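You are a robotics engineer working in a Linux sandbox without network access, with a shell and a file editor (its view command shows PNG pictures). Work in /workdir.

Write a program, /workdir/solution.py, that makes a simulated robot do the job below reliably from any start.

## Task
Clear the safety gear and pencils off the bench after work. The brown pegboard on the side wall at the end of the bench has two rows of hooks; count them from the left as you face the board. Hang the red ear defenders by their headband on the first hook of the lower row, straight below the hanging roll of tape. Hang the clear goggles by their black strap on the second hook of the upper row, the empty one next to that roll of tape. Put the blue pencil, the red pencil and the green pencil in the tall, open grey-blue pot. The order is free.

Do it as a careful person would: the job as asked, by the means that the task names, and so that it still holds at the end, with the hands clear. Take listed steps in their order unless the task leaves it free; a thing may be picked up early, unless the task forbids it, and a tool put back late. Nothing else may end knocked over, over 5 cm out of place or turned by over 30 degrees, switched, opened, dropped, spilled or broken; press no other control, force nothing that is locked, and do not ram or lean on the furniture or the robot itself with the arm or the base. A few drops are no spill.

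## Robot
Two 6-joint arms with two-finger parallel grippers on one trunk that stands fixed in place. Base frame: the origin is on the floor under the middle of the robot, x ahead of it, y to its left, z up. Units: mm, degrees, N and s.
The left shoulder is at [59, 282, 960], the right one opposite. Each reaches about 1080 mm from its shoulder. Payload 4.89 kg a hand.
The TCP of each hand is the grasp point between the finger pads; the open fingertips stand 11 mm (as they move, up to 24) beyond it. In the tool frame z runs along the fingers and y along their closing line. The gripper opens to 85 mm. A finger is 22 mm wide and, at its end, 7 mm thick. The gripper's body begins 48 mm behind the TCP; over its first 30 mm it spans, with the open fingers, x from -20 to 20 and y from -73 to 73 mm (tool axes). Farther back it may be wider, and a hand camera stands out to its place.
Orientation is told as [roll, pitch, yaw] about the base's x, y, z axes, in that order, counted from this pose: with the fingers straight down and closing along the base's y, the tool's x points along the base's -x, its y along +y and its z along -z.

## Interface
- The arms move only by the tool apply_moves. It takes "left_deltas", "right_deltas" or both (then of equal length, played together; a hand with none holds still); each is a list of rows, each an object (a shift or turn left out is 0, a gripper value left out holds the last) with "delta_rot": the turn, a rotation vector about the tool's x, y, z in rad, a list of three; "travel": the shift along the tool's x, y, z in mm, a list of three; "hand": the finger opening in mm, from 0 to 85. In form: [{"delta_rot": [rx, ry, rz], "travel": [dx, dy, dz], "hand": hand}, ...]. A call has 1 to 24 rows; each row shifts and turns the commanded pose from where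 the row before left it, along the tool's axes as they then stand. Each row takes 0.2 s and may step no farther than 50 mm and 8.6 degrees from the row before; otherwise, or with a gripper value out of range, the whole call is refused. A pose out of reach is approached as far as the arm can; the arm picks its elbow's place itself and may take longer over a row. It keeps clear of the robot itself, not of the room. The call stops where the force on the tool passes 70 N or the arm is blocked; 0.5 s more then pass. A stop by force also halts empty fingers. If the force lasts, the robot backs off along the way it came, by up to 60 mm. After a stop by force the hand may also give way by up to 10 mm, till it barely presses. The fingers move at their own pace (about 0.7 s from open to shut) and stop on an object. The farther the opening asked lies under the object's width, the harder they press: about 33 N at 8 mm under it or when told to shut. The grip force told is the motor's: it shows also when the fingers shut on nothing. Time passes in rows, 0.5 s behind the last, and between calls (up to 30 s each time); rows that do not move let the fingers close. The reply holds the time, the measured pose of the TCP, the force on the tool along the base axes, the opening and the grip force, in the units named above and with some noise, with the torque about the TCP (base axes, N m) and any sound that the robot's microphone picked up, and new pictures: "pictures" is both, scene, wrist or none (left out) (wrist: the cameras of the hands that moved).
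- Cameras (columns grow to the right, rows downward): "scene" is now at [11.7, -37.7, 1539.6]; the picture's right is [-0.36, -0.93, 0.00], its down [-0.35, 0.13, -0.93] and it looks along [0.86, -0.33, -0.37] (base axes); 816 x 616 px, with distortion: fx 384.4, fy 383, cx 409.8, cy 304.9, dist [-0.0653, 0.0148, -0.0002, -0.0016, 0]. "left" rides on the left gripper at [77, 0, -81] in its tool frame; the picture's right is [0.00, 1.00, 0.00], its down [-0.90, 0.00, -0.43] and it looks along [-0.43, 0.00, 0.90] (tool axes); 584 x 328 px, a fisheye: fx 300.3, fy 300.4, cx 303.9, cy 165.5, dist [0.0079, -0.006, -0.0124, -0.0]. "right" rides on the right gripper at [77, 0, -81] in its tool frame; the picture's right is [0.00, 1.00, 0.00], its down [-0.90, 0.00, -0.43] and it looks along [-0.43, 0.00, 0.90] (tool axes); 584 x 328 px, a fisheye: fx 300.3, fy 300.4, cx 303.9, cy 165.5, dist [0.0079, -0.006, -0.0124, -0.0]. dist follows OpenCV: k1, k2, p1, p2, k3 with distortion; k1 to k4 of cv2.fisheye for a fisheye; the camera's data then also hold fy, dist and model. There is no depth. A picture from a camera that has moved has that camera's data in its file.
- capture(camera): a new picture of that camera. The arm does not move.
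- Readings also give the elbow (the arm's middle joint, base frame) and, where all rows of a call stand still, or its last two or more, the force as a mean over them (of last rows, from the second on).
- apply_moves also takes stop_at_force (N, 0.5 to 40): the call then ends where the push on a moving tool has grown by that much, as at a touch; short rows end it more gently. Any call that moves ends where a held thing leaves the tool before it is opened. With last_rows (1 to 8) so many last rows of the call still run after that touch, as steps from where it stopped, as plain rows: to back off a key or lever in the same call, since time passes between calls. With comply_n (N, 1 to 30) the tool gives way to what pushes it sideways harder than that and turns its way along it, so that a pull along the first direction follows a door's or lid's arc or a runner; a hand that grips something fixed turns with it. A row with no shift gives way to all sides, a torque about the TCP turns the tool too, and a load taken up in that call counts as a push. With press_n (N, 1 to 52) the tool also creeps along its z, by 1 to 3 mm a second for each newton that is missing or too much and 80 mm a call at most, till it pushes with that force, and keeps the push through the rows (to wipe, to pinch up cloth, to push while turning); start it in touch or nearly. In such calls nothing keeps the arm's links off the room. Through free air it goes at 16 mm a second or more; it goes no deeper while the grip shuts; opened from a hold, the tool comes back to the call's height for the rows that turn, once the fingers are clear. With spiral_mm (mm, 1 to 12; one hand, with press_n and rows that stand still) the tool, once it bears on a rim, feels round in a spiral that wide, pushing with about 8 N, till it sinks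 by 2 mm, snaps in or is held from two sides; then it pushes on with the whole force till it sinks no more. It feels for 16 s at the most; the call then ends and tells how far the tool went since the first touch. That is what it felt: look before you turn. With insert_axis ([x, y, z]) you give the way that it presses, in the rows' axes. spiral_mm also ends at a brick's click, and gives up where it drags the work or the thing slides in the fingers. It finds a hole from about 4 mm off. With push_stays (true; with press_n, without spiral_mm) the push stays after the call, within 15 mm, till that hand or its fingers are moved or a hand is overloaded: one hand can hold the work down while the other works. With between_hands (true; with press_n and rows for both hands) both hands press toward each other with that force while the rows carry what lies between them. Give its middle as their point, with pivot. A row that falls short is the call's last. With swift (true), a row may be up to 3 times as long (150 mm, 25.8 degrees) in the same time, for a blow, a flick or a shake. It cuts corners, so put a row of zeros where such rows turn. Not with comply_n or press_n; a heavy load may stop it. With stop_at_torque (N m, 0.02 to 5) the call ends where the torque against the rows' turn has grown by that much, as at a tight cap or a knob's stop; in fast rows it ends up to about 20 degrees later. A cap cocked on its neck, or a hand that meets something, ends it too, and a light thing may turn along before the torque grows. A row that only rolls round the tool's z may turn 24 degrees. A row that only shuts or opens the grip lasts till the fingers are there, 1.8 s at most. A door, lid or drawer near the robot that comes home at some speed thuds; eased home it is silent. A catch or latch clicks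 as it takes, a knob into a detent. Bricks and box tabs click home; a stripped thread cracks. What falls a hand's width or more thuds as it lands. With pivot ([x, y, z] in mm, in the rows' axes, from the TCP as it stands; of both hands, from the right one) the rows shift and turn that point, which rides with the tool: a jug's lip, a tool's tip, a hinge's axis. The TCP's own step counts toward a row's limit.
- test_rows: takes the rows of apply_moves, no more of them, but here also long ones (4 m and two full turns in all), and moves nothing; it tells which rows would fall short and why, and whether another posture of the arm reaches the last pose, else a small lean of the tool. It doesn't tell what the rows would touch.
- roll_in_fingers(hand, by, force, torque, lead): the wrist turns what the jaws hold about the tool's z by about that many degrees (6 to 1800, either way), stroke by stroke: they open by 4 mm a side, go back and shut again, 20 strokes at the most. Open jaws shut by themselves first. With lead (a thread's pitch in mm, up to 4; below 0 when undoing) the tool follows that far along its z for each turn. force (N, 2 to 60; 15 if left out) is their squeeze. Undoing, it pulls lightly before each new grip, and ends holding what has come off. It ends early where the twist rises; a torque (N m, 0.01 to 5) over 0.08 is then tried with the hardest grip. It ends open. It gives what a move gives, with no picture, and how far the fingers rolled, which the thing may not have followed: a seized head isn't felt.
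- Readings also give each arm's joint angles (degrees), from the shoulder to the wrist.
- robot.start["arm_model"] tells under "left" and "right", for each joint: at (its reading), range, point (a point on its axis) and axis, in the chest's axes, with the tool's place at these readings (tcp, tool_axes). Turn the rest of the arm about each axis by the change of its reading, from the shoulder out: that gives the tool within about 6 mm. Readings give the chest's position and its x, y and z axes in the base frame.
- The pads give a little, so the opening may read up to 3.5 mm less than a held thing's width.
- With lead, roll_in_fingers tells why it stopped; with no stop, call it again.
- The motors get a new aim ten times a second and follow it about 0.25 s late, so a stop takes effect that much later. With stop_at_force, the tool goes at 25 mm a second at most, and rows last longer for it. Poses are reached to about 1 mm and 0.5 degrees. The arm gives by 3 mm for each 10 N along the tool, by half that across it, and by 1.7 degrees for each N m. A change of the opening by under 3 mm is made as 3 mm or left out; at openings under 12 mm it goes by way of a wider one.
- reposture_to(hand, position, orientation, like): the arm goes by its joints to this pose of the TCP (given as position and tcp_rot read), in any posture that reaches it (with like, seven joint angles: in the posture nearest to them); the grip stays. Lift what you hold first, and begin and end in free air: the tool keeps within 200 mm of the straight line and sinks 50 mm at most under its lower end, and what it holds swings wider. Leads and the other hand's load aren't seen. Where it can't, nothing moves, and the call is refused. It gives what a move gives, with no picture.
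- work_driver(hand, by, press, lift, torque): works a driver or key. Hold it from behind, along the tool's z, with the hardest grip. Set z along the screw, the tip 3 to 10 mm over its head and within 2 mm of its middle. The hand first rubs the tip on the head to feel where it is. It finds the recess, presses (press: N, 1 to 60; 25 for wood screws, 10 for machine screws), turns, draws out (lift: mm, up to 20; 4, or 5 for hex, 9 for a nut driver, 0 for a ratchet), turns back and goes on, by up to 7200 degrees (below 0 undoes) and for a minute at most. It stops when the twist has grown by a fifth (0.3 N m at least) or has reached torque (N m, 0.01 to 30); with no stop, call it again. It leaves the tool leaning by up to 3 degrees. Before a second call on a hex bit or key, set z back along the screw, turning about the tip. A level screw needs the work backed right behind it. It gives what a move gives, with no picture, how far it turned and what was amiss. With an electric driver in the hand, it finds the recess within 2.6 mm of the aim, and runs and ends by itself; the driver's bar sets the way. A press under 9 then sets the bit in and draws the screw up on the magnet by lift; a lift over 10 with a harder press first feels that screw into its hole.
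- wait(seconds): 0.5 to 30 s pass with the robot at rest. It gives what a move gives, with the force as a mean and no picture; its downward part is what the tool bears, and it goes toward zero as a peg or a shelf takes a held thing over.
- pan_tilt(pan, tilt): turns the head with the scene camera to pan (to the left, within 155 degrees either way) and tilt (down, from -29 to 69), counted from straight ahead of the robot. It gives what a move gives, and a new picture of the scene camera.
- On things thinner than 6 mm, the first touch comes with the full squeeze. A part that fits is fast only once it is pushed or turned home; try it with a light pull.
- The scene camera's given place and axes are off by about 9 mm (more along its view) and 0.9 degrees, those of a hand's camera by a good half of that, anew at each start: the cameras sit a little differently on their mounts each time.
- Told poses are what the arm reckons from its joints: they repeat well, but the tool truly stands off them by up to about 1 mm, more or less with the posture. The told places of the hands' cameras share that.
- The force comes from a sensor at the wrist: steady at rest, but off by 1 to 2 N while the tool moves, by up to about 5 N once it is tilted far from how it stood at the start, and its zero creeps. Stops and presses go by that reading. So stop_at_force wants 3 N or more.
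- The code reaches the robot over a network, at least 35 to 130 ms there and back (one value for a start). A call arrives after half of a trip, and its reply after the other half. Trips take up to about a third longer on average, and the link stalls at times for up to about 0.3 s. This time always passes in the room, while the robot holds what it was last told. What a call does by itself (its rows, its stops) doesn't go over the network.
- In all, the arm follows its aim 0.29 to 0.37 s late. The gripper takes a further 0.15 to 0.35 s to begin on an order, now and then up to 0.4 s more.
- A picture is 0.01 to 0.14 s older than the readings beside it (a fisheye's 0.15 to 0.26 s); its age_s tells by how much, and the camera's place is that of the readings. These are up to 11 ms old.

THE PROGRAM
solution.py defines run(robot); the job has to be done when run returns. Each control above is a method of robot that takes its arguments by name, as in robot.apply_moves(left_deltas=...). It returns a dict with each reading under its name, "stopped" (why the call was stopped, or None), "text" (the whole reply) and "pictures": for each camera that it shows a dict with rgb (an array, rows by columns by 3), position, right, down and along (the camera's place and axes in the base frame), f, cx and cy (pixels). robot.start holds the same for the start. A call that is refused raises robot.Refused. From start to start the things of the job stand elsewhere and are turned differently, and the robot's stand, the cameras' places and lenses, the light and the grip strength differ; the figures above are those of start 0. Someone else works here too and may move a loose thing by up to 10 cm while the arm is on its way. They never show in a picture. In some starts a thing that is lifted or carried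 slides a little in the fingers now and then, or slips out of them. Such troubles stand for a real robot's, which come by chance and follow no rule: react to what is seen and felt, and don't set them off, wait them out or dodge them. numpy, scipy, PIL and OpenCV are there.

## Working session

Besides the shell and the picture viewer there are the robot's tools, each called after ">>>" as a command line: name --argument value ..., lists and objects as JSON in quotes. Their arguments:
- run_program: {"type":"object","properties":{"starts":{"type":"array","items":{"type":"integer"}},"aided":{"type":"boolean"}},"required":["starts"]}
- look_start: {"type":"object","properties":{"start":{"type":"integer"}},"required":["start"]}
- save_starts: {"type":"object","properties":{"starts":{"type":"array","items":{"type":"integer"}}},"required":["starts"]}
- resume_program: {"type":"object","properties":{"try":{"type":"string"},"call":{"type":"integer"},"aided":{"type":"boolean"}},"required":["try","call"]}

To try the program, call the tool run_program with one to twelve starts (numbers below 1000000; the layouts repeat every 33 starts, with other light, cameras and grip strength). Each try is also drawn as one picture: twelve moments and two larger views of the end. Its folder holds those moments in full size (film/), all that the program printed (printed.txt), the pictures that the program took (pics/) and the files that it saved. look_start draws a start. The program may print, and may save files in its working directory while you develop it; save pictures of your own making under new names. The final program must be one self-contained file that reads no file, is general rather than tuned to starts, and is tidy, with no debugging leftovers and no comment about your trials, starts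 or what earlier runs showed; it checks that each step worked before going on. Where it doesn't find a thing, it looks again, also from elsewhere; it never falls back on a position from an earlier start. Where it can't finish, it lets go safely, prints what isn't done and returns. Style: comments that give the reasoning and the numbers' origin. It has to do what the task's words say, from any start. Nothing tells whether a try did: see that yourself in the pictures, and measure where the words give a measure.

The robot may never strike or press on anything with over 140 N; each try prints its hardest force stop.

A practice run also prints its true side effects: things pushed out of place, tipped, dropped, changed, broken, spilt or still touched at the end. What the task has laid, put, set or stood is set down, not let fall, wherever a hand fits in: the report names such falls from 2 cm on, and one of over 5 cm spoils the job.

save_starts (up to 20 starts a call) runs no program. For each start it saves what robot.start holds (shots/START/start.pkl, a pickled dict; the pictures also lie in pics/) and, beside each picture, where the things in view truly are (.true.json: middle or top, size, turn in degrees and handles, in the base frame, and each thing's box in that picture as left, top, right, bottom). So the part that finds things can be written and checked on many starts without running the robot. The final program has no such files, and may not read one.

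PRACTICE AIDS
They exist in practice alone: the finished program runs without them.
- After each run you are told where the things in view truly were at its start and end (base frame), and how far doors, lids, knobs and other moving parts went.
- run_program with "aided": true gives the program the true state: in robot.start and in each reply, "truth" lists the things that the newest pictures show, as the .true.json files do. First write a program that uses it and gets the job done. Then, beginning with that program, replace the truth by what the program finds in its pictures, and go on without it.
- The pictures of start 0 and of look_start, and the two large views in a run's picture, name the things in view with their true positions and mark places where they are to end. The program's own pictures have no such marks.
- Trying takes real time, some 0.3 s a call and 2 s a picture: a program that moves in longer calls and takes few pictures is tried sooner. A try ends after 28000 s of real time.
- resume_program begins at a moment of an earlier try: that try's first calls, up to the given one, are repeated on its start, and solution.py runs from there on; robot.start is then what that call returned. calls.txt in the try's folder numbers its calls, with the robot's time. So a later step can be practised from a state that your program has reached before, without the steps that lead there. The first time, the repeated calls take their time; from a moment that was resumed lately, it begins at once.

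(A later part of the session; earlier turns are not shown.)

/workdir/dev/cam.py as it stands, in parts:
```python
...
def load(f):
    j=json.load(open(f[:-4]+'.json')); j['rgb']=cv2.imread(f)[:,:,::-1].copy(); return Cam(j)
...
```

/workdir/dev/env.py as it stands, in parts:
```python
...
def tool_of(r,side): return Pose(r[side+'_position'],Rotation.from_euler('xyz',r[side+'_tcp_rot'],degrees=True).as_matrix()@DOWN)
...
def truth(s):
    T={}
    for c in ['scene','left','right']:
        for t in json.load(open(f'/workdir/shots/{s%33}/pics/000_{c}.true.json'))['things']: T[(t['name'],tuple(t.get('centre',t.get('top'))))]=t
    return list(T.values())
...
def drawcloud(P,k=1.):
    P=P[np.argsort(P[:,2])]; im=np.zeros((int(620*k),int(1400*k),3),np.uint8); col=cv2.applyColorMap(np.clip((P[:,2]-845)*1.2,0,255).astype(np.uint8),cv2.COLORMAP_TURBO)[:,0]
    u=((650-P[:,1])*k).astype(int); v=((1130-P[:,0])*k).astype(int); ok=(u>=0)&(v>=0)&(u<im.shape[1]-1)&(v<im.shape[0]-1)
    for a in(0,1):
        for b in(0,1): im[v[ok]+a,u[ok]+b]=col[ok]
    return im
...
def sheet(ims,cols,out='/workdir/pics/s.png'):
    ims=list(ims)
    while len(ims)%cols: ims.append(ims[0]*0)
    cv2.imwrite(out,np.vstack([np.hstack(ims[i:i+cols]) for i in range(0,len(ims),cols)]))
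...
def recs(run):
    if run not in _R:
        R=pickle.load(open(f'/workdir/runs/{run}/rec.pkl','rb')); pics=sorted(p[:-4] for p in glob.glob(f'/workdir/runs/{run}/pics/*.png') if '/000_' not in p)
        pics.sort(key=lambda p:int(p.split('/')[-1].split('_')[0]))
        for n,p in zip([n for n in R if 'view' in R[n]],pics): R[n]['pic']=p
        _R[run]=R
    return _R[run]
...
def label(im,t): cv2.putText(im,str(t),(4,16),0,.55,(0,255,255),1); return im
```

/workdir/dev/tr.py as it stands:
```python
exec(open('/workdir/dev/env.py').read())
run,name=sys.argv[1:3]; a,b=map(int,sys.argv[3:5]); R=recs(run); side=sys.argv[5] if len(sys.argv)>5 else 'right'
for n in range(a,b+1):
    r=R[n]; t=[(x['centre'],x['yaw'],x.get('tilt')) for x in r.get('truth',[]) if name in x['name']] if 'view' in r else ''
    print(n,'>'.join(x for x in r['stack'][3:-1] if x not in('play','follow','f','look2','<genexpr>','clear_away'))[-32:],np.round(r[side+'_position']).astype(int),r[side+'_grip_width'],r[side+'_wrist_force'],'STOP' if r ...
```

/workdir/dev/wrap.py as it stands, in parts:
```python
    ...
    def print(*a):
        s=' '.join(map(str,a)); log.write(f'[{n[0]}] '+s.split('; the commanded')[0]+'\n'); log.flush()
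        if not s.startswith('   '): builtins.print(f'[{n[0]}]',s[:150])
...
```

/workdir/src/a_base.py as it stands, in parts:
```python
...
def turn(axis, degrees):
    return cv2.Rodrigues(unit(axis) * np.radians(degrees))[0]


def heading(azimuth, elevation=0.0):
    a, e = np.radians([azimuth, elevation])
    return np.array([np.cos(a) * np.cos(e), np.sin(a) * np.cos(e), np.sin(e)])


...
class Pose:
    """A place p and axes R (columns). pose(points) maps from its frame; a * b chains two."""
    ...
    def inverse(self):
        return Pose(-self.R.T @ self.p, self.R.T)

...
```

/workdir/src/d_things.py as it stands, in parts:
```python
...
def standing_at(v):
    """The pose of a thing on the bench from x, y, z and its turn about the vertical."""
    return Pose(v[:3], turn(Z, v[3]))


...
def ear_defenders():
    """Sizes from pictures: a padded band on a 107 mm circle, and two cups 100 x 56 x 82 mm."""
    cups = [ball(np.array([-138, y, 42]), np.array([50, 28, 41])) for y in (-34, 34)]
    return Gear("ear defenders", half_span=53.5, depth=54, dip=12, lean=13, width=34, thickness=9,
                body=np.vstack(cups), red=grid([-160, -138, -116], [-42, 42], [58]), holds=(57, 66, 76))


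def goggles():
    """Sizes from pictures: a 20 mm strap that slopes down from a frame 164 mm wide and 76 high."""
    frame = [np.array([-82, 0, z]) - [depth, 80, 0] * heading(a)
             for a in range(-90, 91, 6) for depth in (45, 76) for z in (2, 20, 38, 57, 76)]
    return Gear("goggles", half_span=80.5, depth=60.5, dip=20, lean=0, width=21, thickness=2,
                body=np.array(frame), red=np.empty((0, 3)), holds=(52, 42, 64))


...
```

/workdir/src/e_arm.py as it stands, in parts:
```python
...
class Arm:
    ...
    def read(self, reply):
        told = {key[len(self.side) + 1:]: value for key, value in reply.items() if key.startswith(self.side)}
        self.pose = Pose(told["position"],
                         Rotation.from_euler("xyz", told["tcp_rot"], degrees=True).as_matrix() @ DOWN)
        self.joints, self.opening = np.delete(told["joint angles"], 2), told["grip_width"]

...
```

View /workdir/pics/s.png

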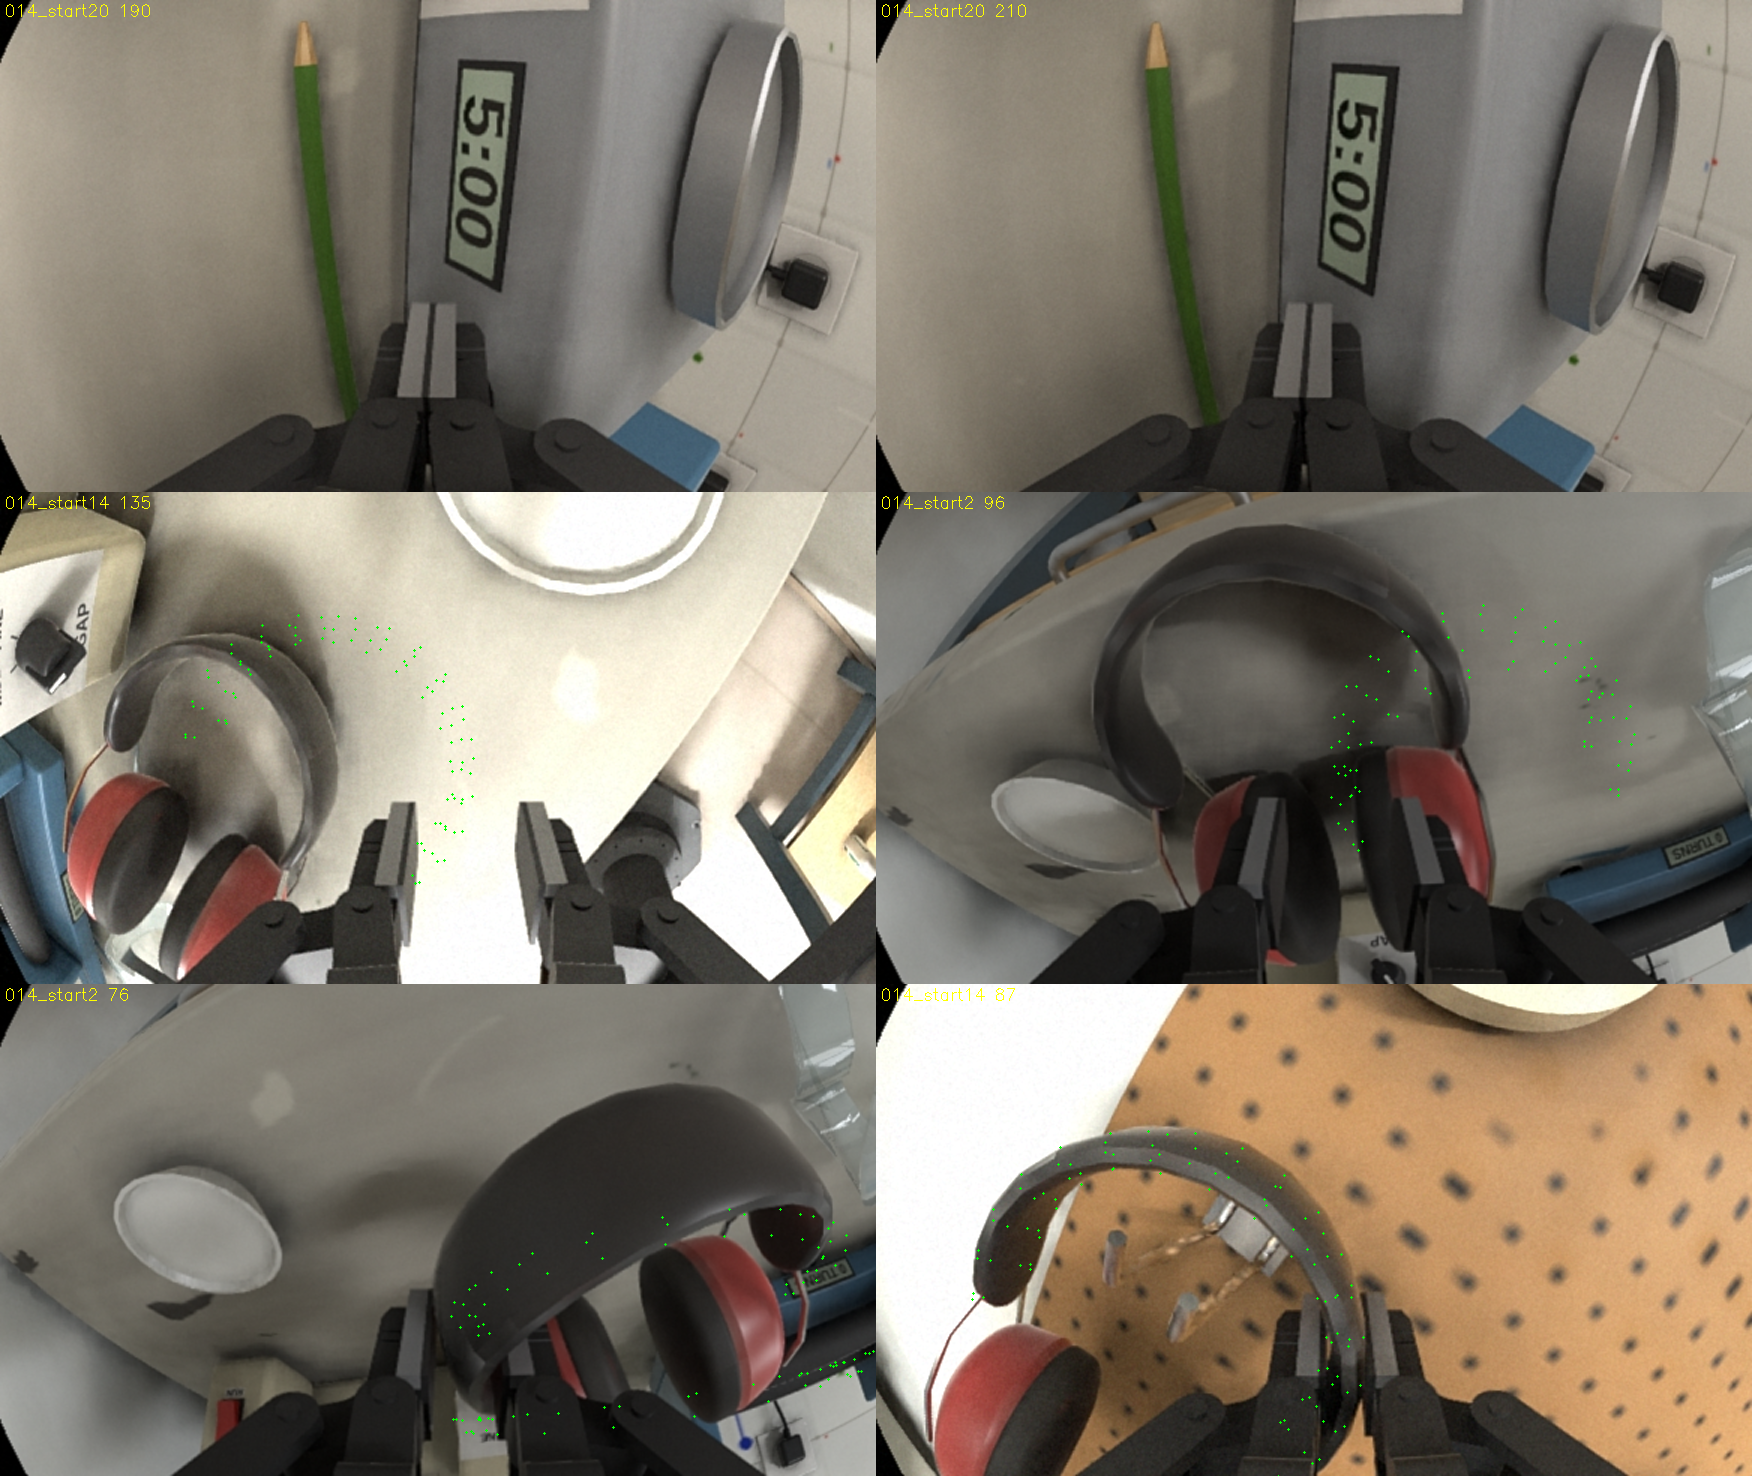

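```bash
cd /workdir && python dev/tr.py 014_start14 ear 72 101; python dev/tr.py 014_start14 ear 132 137;  python dev/tr.py 014_start2 ear 69 82; python dev/tr.py 014_start2 ear 93 98; cat runs/014_start14/printed.txt | tail -5
```

```text
72 hang>pick>reach>look [ 641 -453  932] 30.3 [-0.7, 0.0, 0.3]  [([694.0, -386.0, 891.0], -179.0, 0)]
73 hang>pick>reach [ 646 -449  887] 30.3 [-0.7, 0.2, 0.4]  
74 hang>pick>reach [ 647 -450  878] 30.3 [-0.8, 0.0, 0.3]  
75 hang>pick>grip [ 648 -450  878] 10.4 [-1.0, -0.1, 0.0]  
76 hang>pick [ 647 -450  968] 10.4 [-0.8, 0.4, -2.1]  
77 hang>look [ 647 -450  968] 10.4 [-1.0, 0.3, -2.3]  [([697.0, -391.0, 981.0], 177.0, 0)]
78 hang>travel [ 653 -453 1114] 10.4 [-1.0, 0.4, -1.6]  
79 hang>travel [ 618 -447 1278] 10.4 [-1.6, 0.2, -0.9]  
80 hang>travel [ 633 -508 1385] 10.4 [-1.8, 0.6, -0.5]  
81 hang>travel [ 638 -601 1451] 10.4 [-2.1, 0.5, -0.5]  
82 hang>travel [ 628 -627 1468] 10.4 [-2.1, 0.8, -0.5]  
83 hang>look [ 628 -627 1468] 10.4 [-1.9, 0.7, -0.6]  [([663.0, -602.0, 1403.0], -154.0, 94)]
84 hang [ 627 -693 1467] 10.4 [-2.0, 0.6, -0.9]  
85 hang>look [ 627 -693 1467] 10.4 [-1.8, 0.6, -1.1]  [([668.0, -677.0, 1403.0], -167.0, 95)]
86 hang [ 627 -764 1468] 10.4 [-1.5, 0.3, -1.4]  
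87 hang>look [ 627 -765 1468] 10.4 [-1.5, 0.4, -1.5]  [([669.0, -750.0, 1403.0], -170.0, 95)]
88 hang [ 627 -764 1450] 10.4 [-1.2, 0.0, -0.5] STOP 
89 recover [ 627 -764 1451] 10.4 [-1.6, 0.3, -1.2]  
90 recover>back_off [ 627 -765 1476] 10.4 [-1.3, 0.1, -1.5]  
91 recover>back_off [ 628 -634 1476] 10.4 [-2.2, 0.2, -0.5]  
92 recover [ 628 -634 1476] 10.4 [-2.2, 0.3, -0.6]  
93 recover>travel [ 644 -546 1351] 10.4 [-1.8, 0.3, -0.3]  
94 recover>travel [ 598 -448 1205] 10.4 [-1.8, 0.2, -0.6]  
95 recover>travel [ 637 -452 1094] 10.4 [-1.4, 0.5, -0.8]  
96 recover>travel [ 649 -451  996] 10.4 [-1.4, 0.4, -1.3]  
97 recover>travel [ 647 -450  968] 10.4 [-0.9, 0.3, -1.6]  
98 recover [ 648 -448  882] 10.4 [-0.8, 0.4, -1.5]  
99 recover [ 648 -450  878] 10.4 [-0.7, 0.7, -1.5] STOP 
100 recover>grip [ 648 -450  878] 26.3 [-0.7, 0.8, 0.3]  
101 recover>back_off [ 644 -452 1007] 26.3 [-0.7, 0.6, -0.1]  
132 hang>pick>reach>travel [ 628 -454 1017] 30.0 [-1.1, 0.4, 0.2]  
133 hang>pick>reach>look [ 628 -454 1017] 30.0 [-1.0, 0.3, 0.4]  [([698.0, -390.0, 891.0], 176.0, 0)]
134 hang>pick>reach [ 641 -454  934] 30.0 [-1.0, 0.5, 0.7]  
135 hang>pick>reach>look [ 641 -454  934] 30.0 [-1.1, 0.4, 0.5]  [([748.0, -358.0, 891.0], 176.0, 0)]
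136 recover [ 641 -454  934] 30.0 [-1.1, 0.4, 0.8]  
137 recover>back_off [ 636 -455 1064] 30.0 [-1.0, 0.4, 0.0]  
69 hang>pick>reach>look [ 592 -417 1009] 30.4 [1.1, 0.3, 0.6]  [([700.0, -370.0, 891.0], 90.0, 0)]
70 hang>pick>reach [ 626 -421  931] 30.4 [0.6, 0.7, 0.5]  
71 hang>pick>reach>look [ 626 -421  931] 30.4 [0.5, 0.4, 0.7]  [([700.0, -370.0, 891.0], 90.0, 0)]
72 hang>pick>reach [ 642 -422  889] 30.4 [0.5, 0.7, 0.4]  
73 hang>pick>reach [ 646 -423  881] 30.4 [0.7, 0.7, 0.7]  
74 hang>pick>grip [ 646 -423  881] 11.6 [0.9, 0.3, 1.0]  
75 hang>pick [ 646 -422  971] 16.0 [0.5, 0.2, -2.4]  
76 hang>look [ 646 -422  971] 16.0 [0.6, 0.2, -2.4]  [([697.0, -367.0, 955.0], 97.0, 18)]
77 recover [ 646 -422  971] 16.0 [0.6, 0.1, -2.6]  
78 recover [ 646 -422  971] 16.0 [0.4, 0.4, -2.4]  
79 recover>travel [ 646 -424  971] 16.0 [0.9, 0.5, -2.6]  
80 recover [ 647 -423  900] 12.4 [1.1, 0.5, -2.2] STOP 
81 recover>grip [ 647 -423  900] 26.0 [1.1, 0.4, 0.0]  
82 recover>back_off [ 630 -421 1026] 26.0 [0.8, 0.3, -0.4]  
93 hang>pick>reach>travel [ 588 -418 1008] 29.9 [0.9, 0.6, 0.6]  
94 hang>pick>reach>look [ 588 -418 1008] 29.9 [1.0, 0.9, 0.5]  [([696.0, -372.0, 891.0], 91.0, 0)]
95 hang>pick>reach [ 621 -422  931] 29.9 [0.9, 0.3, 0.6]  
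96 hang>pick>reach>look [ 621 -422  931] 29.9 [0.8, 0.6, 0.6]  [([653.0, -437.0, 891.0], 91.0, 0)]
97 recover [ 621 -422  931] 29.9 [0.6, 0.6, 0.4]  
98 recover>back_off [ 604 -420 1058] 29.9 [0.9, 0.7, -0.3]  
[88] ear defenders: the hook is not felt under the loop
[135] ear defenders: the ear defenders is not where it was
[323] All done.
```

```bash
cd /workdir && cat > dev/t22.py <<'EOF'
exec(open('/workdir/dev/env.py').read())
ims=[]
for run in ('014_start14','014_start20','014_start30'):
    s=int(run.split('start')[1]); F=np.load(f'/workdir/runs/{run}/fixed.npy'); im=drawcloud(F,1.2)
    for t in truth(s):
        if 'pencil' in t['name']:
            c=np.array(t['centre']); d=heading(t['yaw'])*87.5
            cv2.line(im,*[(int((650-p[1])*1.2),int((1130-p[0])*1.2)) for p in (c-d,c+d)],(255,255,255),3)
            if c[0]>780:
                P=standing_at([*c,t['yaw']]).inverse()(F)
                for a in (-60,0,60):
                    Q=P[(abs(P[:,0]-a)<15)&(abs(P[:,1])<120)]
                    print(run,a,[int(abs(Q[abs(Q[:,2]-z)<8,1]).min(initial=999)) for z in (5,20,35,50,65,80,95,110,125)])
        if 'pot' in t['name']: cv2.circle(im,(int((650-t['centre'][1])*1.2),int((1130-t['centre'][0])*1.2)),60,(255,255,255),1)
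    ims.append(label(im[100:620,100:1500].copy(),run))
sheet(ims,1)
EOF
python dev/t22.py
```

```text
014_start14 -60 [52, 52, 52, 52, 52, 52, 999, 999, 999]
014_start14 0 [16, 16, 22, 29, 35, 35, 37, 61, 999]
014_start14 60 [10, 10, 10, 10, 16, 16, 31, 47, 79]
014_start20 -60 [8, 8, 8, 8, 8, 8, 25, 999, 999]
014_start20 0 [13, 13, 14, 19, 19, 19, 37, 56, 999]
014_start20 60 [19, 19, 19, 25, 25, 26, 67, 67, 999]
014_start30 -60 [33, 33, 33, 33, 37, 37, 94, 999, 999]
014_start30 0 [0, 0, 0, 4, 25, 25, 40, 999, 999]
014_start30 60 [13, 13, 13, 13, 14, 14, 22, 36, 999]
```

View /workdir/pics/s.png

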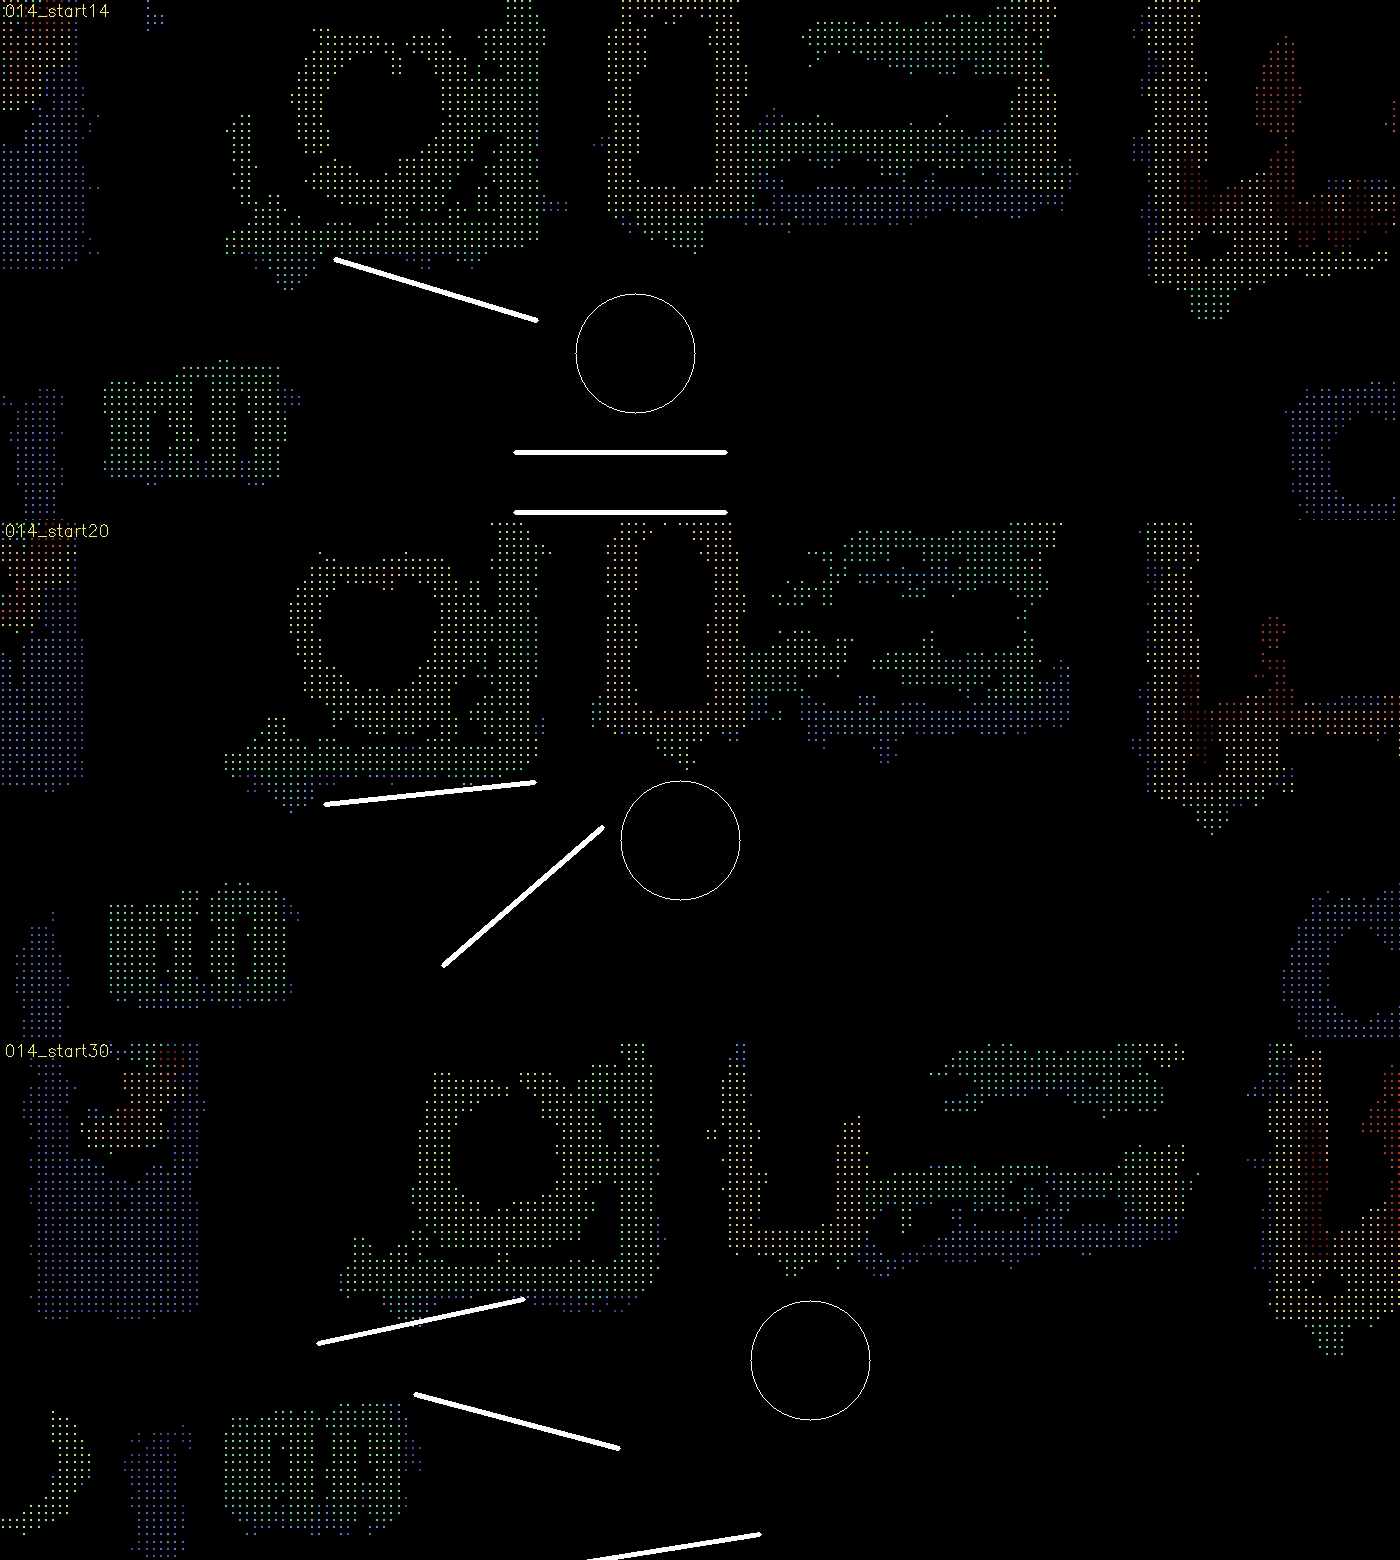

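```bash
cd /workdir && cat > dev/t23.py <<'EOF'
exec(open('/workdir/dev/env.py').read())
G={'ear defenders':(ear_defenders(),np.array([-88,0,41.]),'ear'),'goggles':(goggles(),np.array([-78,0,37.]),'gogg')}
for run in sys.argv[1:]:
    R=recs(run); s=int(run.split('start')[1]); hk=np.array([t for t in truth(s) if 'top second' in t['name']][0]['top'])+[0,-50,-7]
    for n,r in R.items():
        f=r.get('fit')
        if f and f['fn']=='held_fit' and f['name'] in G and f.get('out'):
            g,c,k=G[f['name']]; P=tool_of(r,'right')*Pose(*f['out']); t=[x for x in r['truth'] if k in x['name']]
            if not t or P.p[2]<1300: continue
            t=t[0]; yaw=np.degrees(np.arctan2(-P.R[1,1],-P.R[0,1])); tilt=np.degrees(np.arccos(P.R[2,2]))
            Rt=turn(Z,t['yaw']-yaw)@P.R; Rt=turn(Rt[:,1],-(t['tilt']-tilt)*np.sign(np.cross(Z,Rt[:,2])@Rt[:,1])*-1)@Rt
            ap=np.array(t['centre'])+Rt@(g.apex-c)
            print(run[4:],n,k,'centre err',(P(c)-t['centre']).round(1),'yaw',round((yaw-t['yaw']+180)%360-180),'tilt',round(tilt-t['tilt']),'apex err',(P(g.apex)-ap).round(1),'true out',round(ap[1]-hk[1],1))
EOF
python dev/t23.py 014_start14 014_start20 014_start30 014_start2
```

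```text
start14 83 ear centre err [ 4.5 -5.8 -3.2] yaw 2 tilt 0 apex err [ 5.3 -6.1 -3.3] true out 210.9
start14 85 ear centre err [ 4.2 -7.3 -3.2] yaw 2 tilt 1 apex err [ 4.6 -6.2 -3. ] true out 135.1
start14 87 ear centre err [ 0.1 -0.8 -1.4] yaw 2 tilt -3 apex err [ 1.5 -5.5 -2.4] true out 62.6
start14 166 ear centre err [ 4.8 -6.4 -2.4] yaw 2 tilt 0 apex err [ 5.5 -6.5 -2.5] true out 206.8
start14 168 ear centre err [ 1.8 -4.6 -1.3] yaw 2 tilt 0 apex err [ 2.4 -4.7 -1.4] true out 132.6
start14 170 ear centre err [ 0.6 -0.5 -0.7] yaw 1 tilt -2 apex err [ 1.5 -3.1 -1.3] true out 56.3
start14 195 gogg centre err [ 3.5 -0.  -0.9] yaw -1 tilt -1 apex err [ 3.4 -1.1 -1.2] true out 198.9
start14 197 gogg centre err [ 4.  -0.9 -1.1] yaw -2 tilt 0 apex err [ 3.3 -0.9 -1.1] true out 125.0
start14 199 gogg centre err [ 4.4 -1.  -0.1] yaw -3 tilt -1 apex err [ 3.4 -2.6 -0.5] true out 51.4
start20 80 ear centre err [4.3 0.5 1.1] yaw 1 tilt -1 apex err [ 5.5 -0.9  0.8] true out 209.4
start20 82 ear centre err [ 3.9 -0.4  0.8] yaw 1 tilt -1 apex err [ 4.7 -2.   0.5] true out 130.8
start20 84 ear centre err [ 2.5 -0.4  1. ] yaw 1 tilt -1 apex err [ 3.1 -2.4  0.6] true out 57.1
start20 109 gogg centre err [-0.5  2.7  1.1] yaw 2 tilt -1 apex err [0.5 1.5 0.8] true out 202.4
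start20 111 gogg centre err [1.  2.1 1.7] yaw 1 tilt -1 apex err [1.5 0.6 1.4] true out 123.9
start20 113 gogg centre err [0.9 7.6 2.3] yaw 1 tilt -2 apex err [1.6 5.4 1.9] true out 54.6
start30 79 ear centre err [ 2.6 -0.9  0.7] yaw 2 tilt -1 apex err [ 3.7 -2.4  0.4] true out 204.1
start30 81 ear centre err [ 1.5 -1.7 -0.4] yaw 1 tilt -1 apex err [ 2.2 -3.4 -0.7] true out 129.0
start30 83 ear centre err [ 1.2 -1.6 -0.3] yaw 2 tilt -1 apex err [ 2.  -3.3 -0.6] true out 55.6
start30 107 gogg centre err [ 2.5  1.  -0.1] yaw 0 tilt -1 apex err [ 3.  -0.7 -0.5] true out 202.2
start30 109 gogg centre err [1.9 1.6 0.8] yaw -1 tilt -2 apex err [ 1.9 -0.8  0.2] true out 125.9
start30 111 gogg centre err [2.7 1.  0.7] yaw -1 tilt -1 apex err [ 2.4 -0.4  0.4] true out 50.8
start2 122 ear centre err [-1.3 -1.7  0.3] yaw 2 tilt -2 apex err [ 0.2 -3.6 -0.1] true out 208.2
start2 124 ear centre err [-0.5 -1.9 -0.2] yaw 2 tilt -2 apex err [ 0.8 -4.7 -0.7] true out 130.4
start2 126 ear centre err [-1.4 -1.5  0.3] yaw 1 tilt -2 apex err [-0.4 -4.7 -0.2] true out 57.2
start2 151 gogg centre err [-0.2  1.4 -0.1] yaw -1 tilt -1 apex err [-0.2 -0.  -0.4] true out 200.2
start2 153 gogg centre err [-0.4  1.6  0.2] yaw -2 tilt -1 apex err [-0.9 -0.  -0.2] true out 124.8
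start2 155 gogg centre err [0.4 3.  1.2] yaw -2 tilt -2 apex err [-0.2 -0.4  0.4] true out 49.8
```

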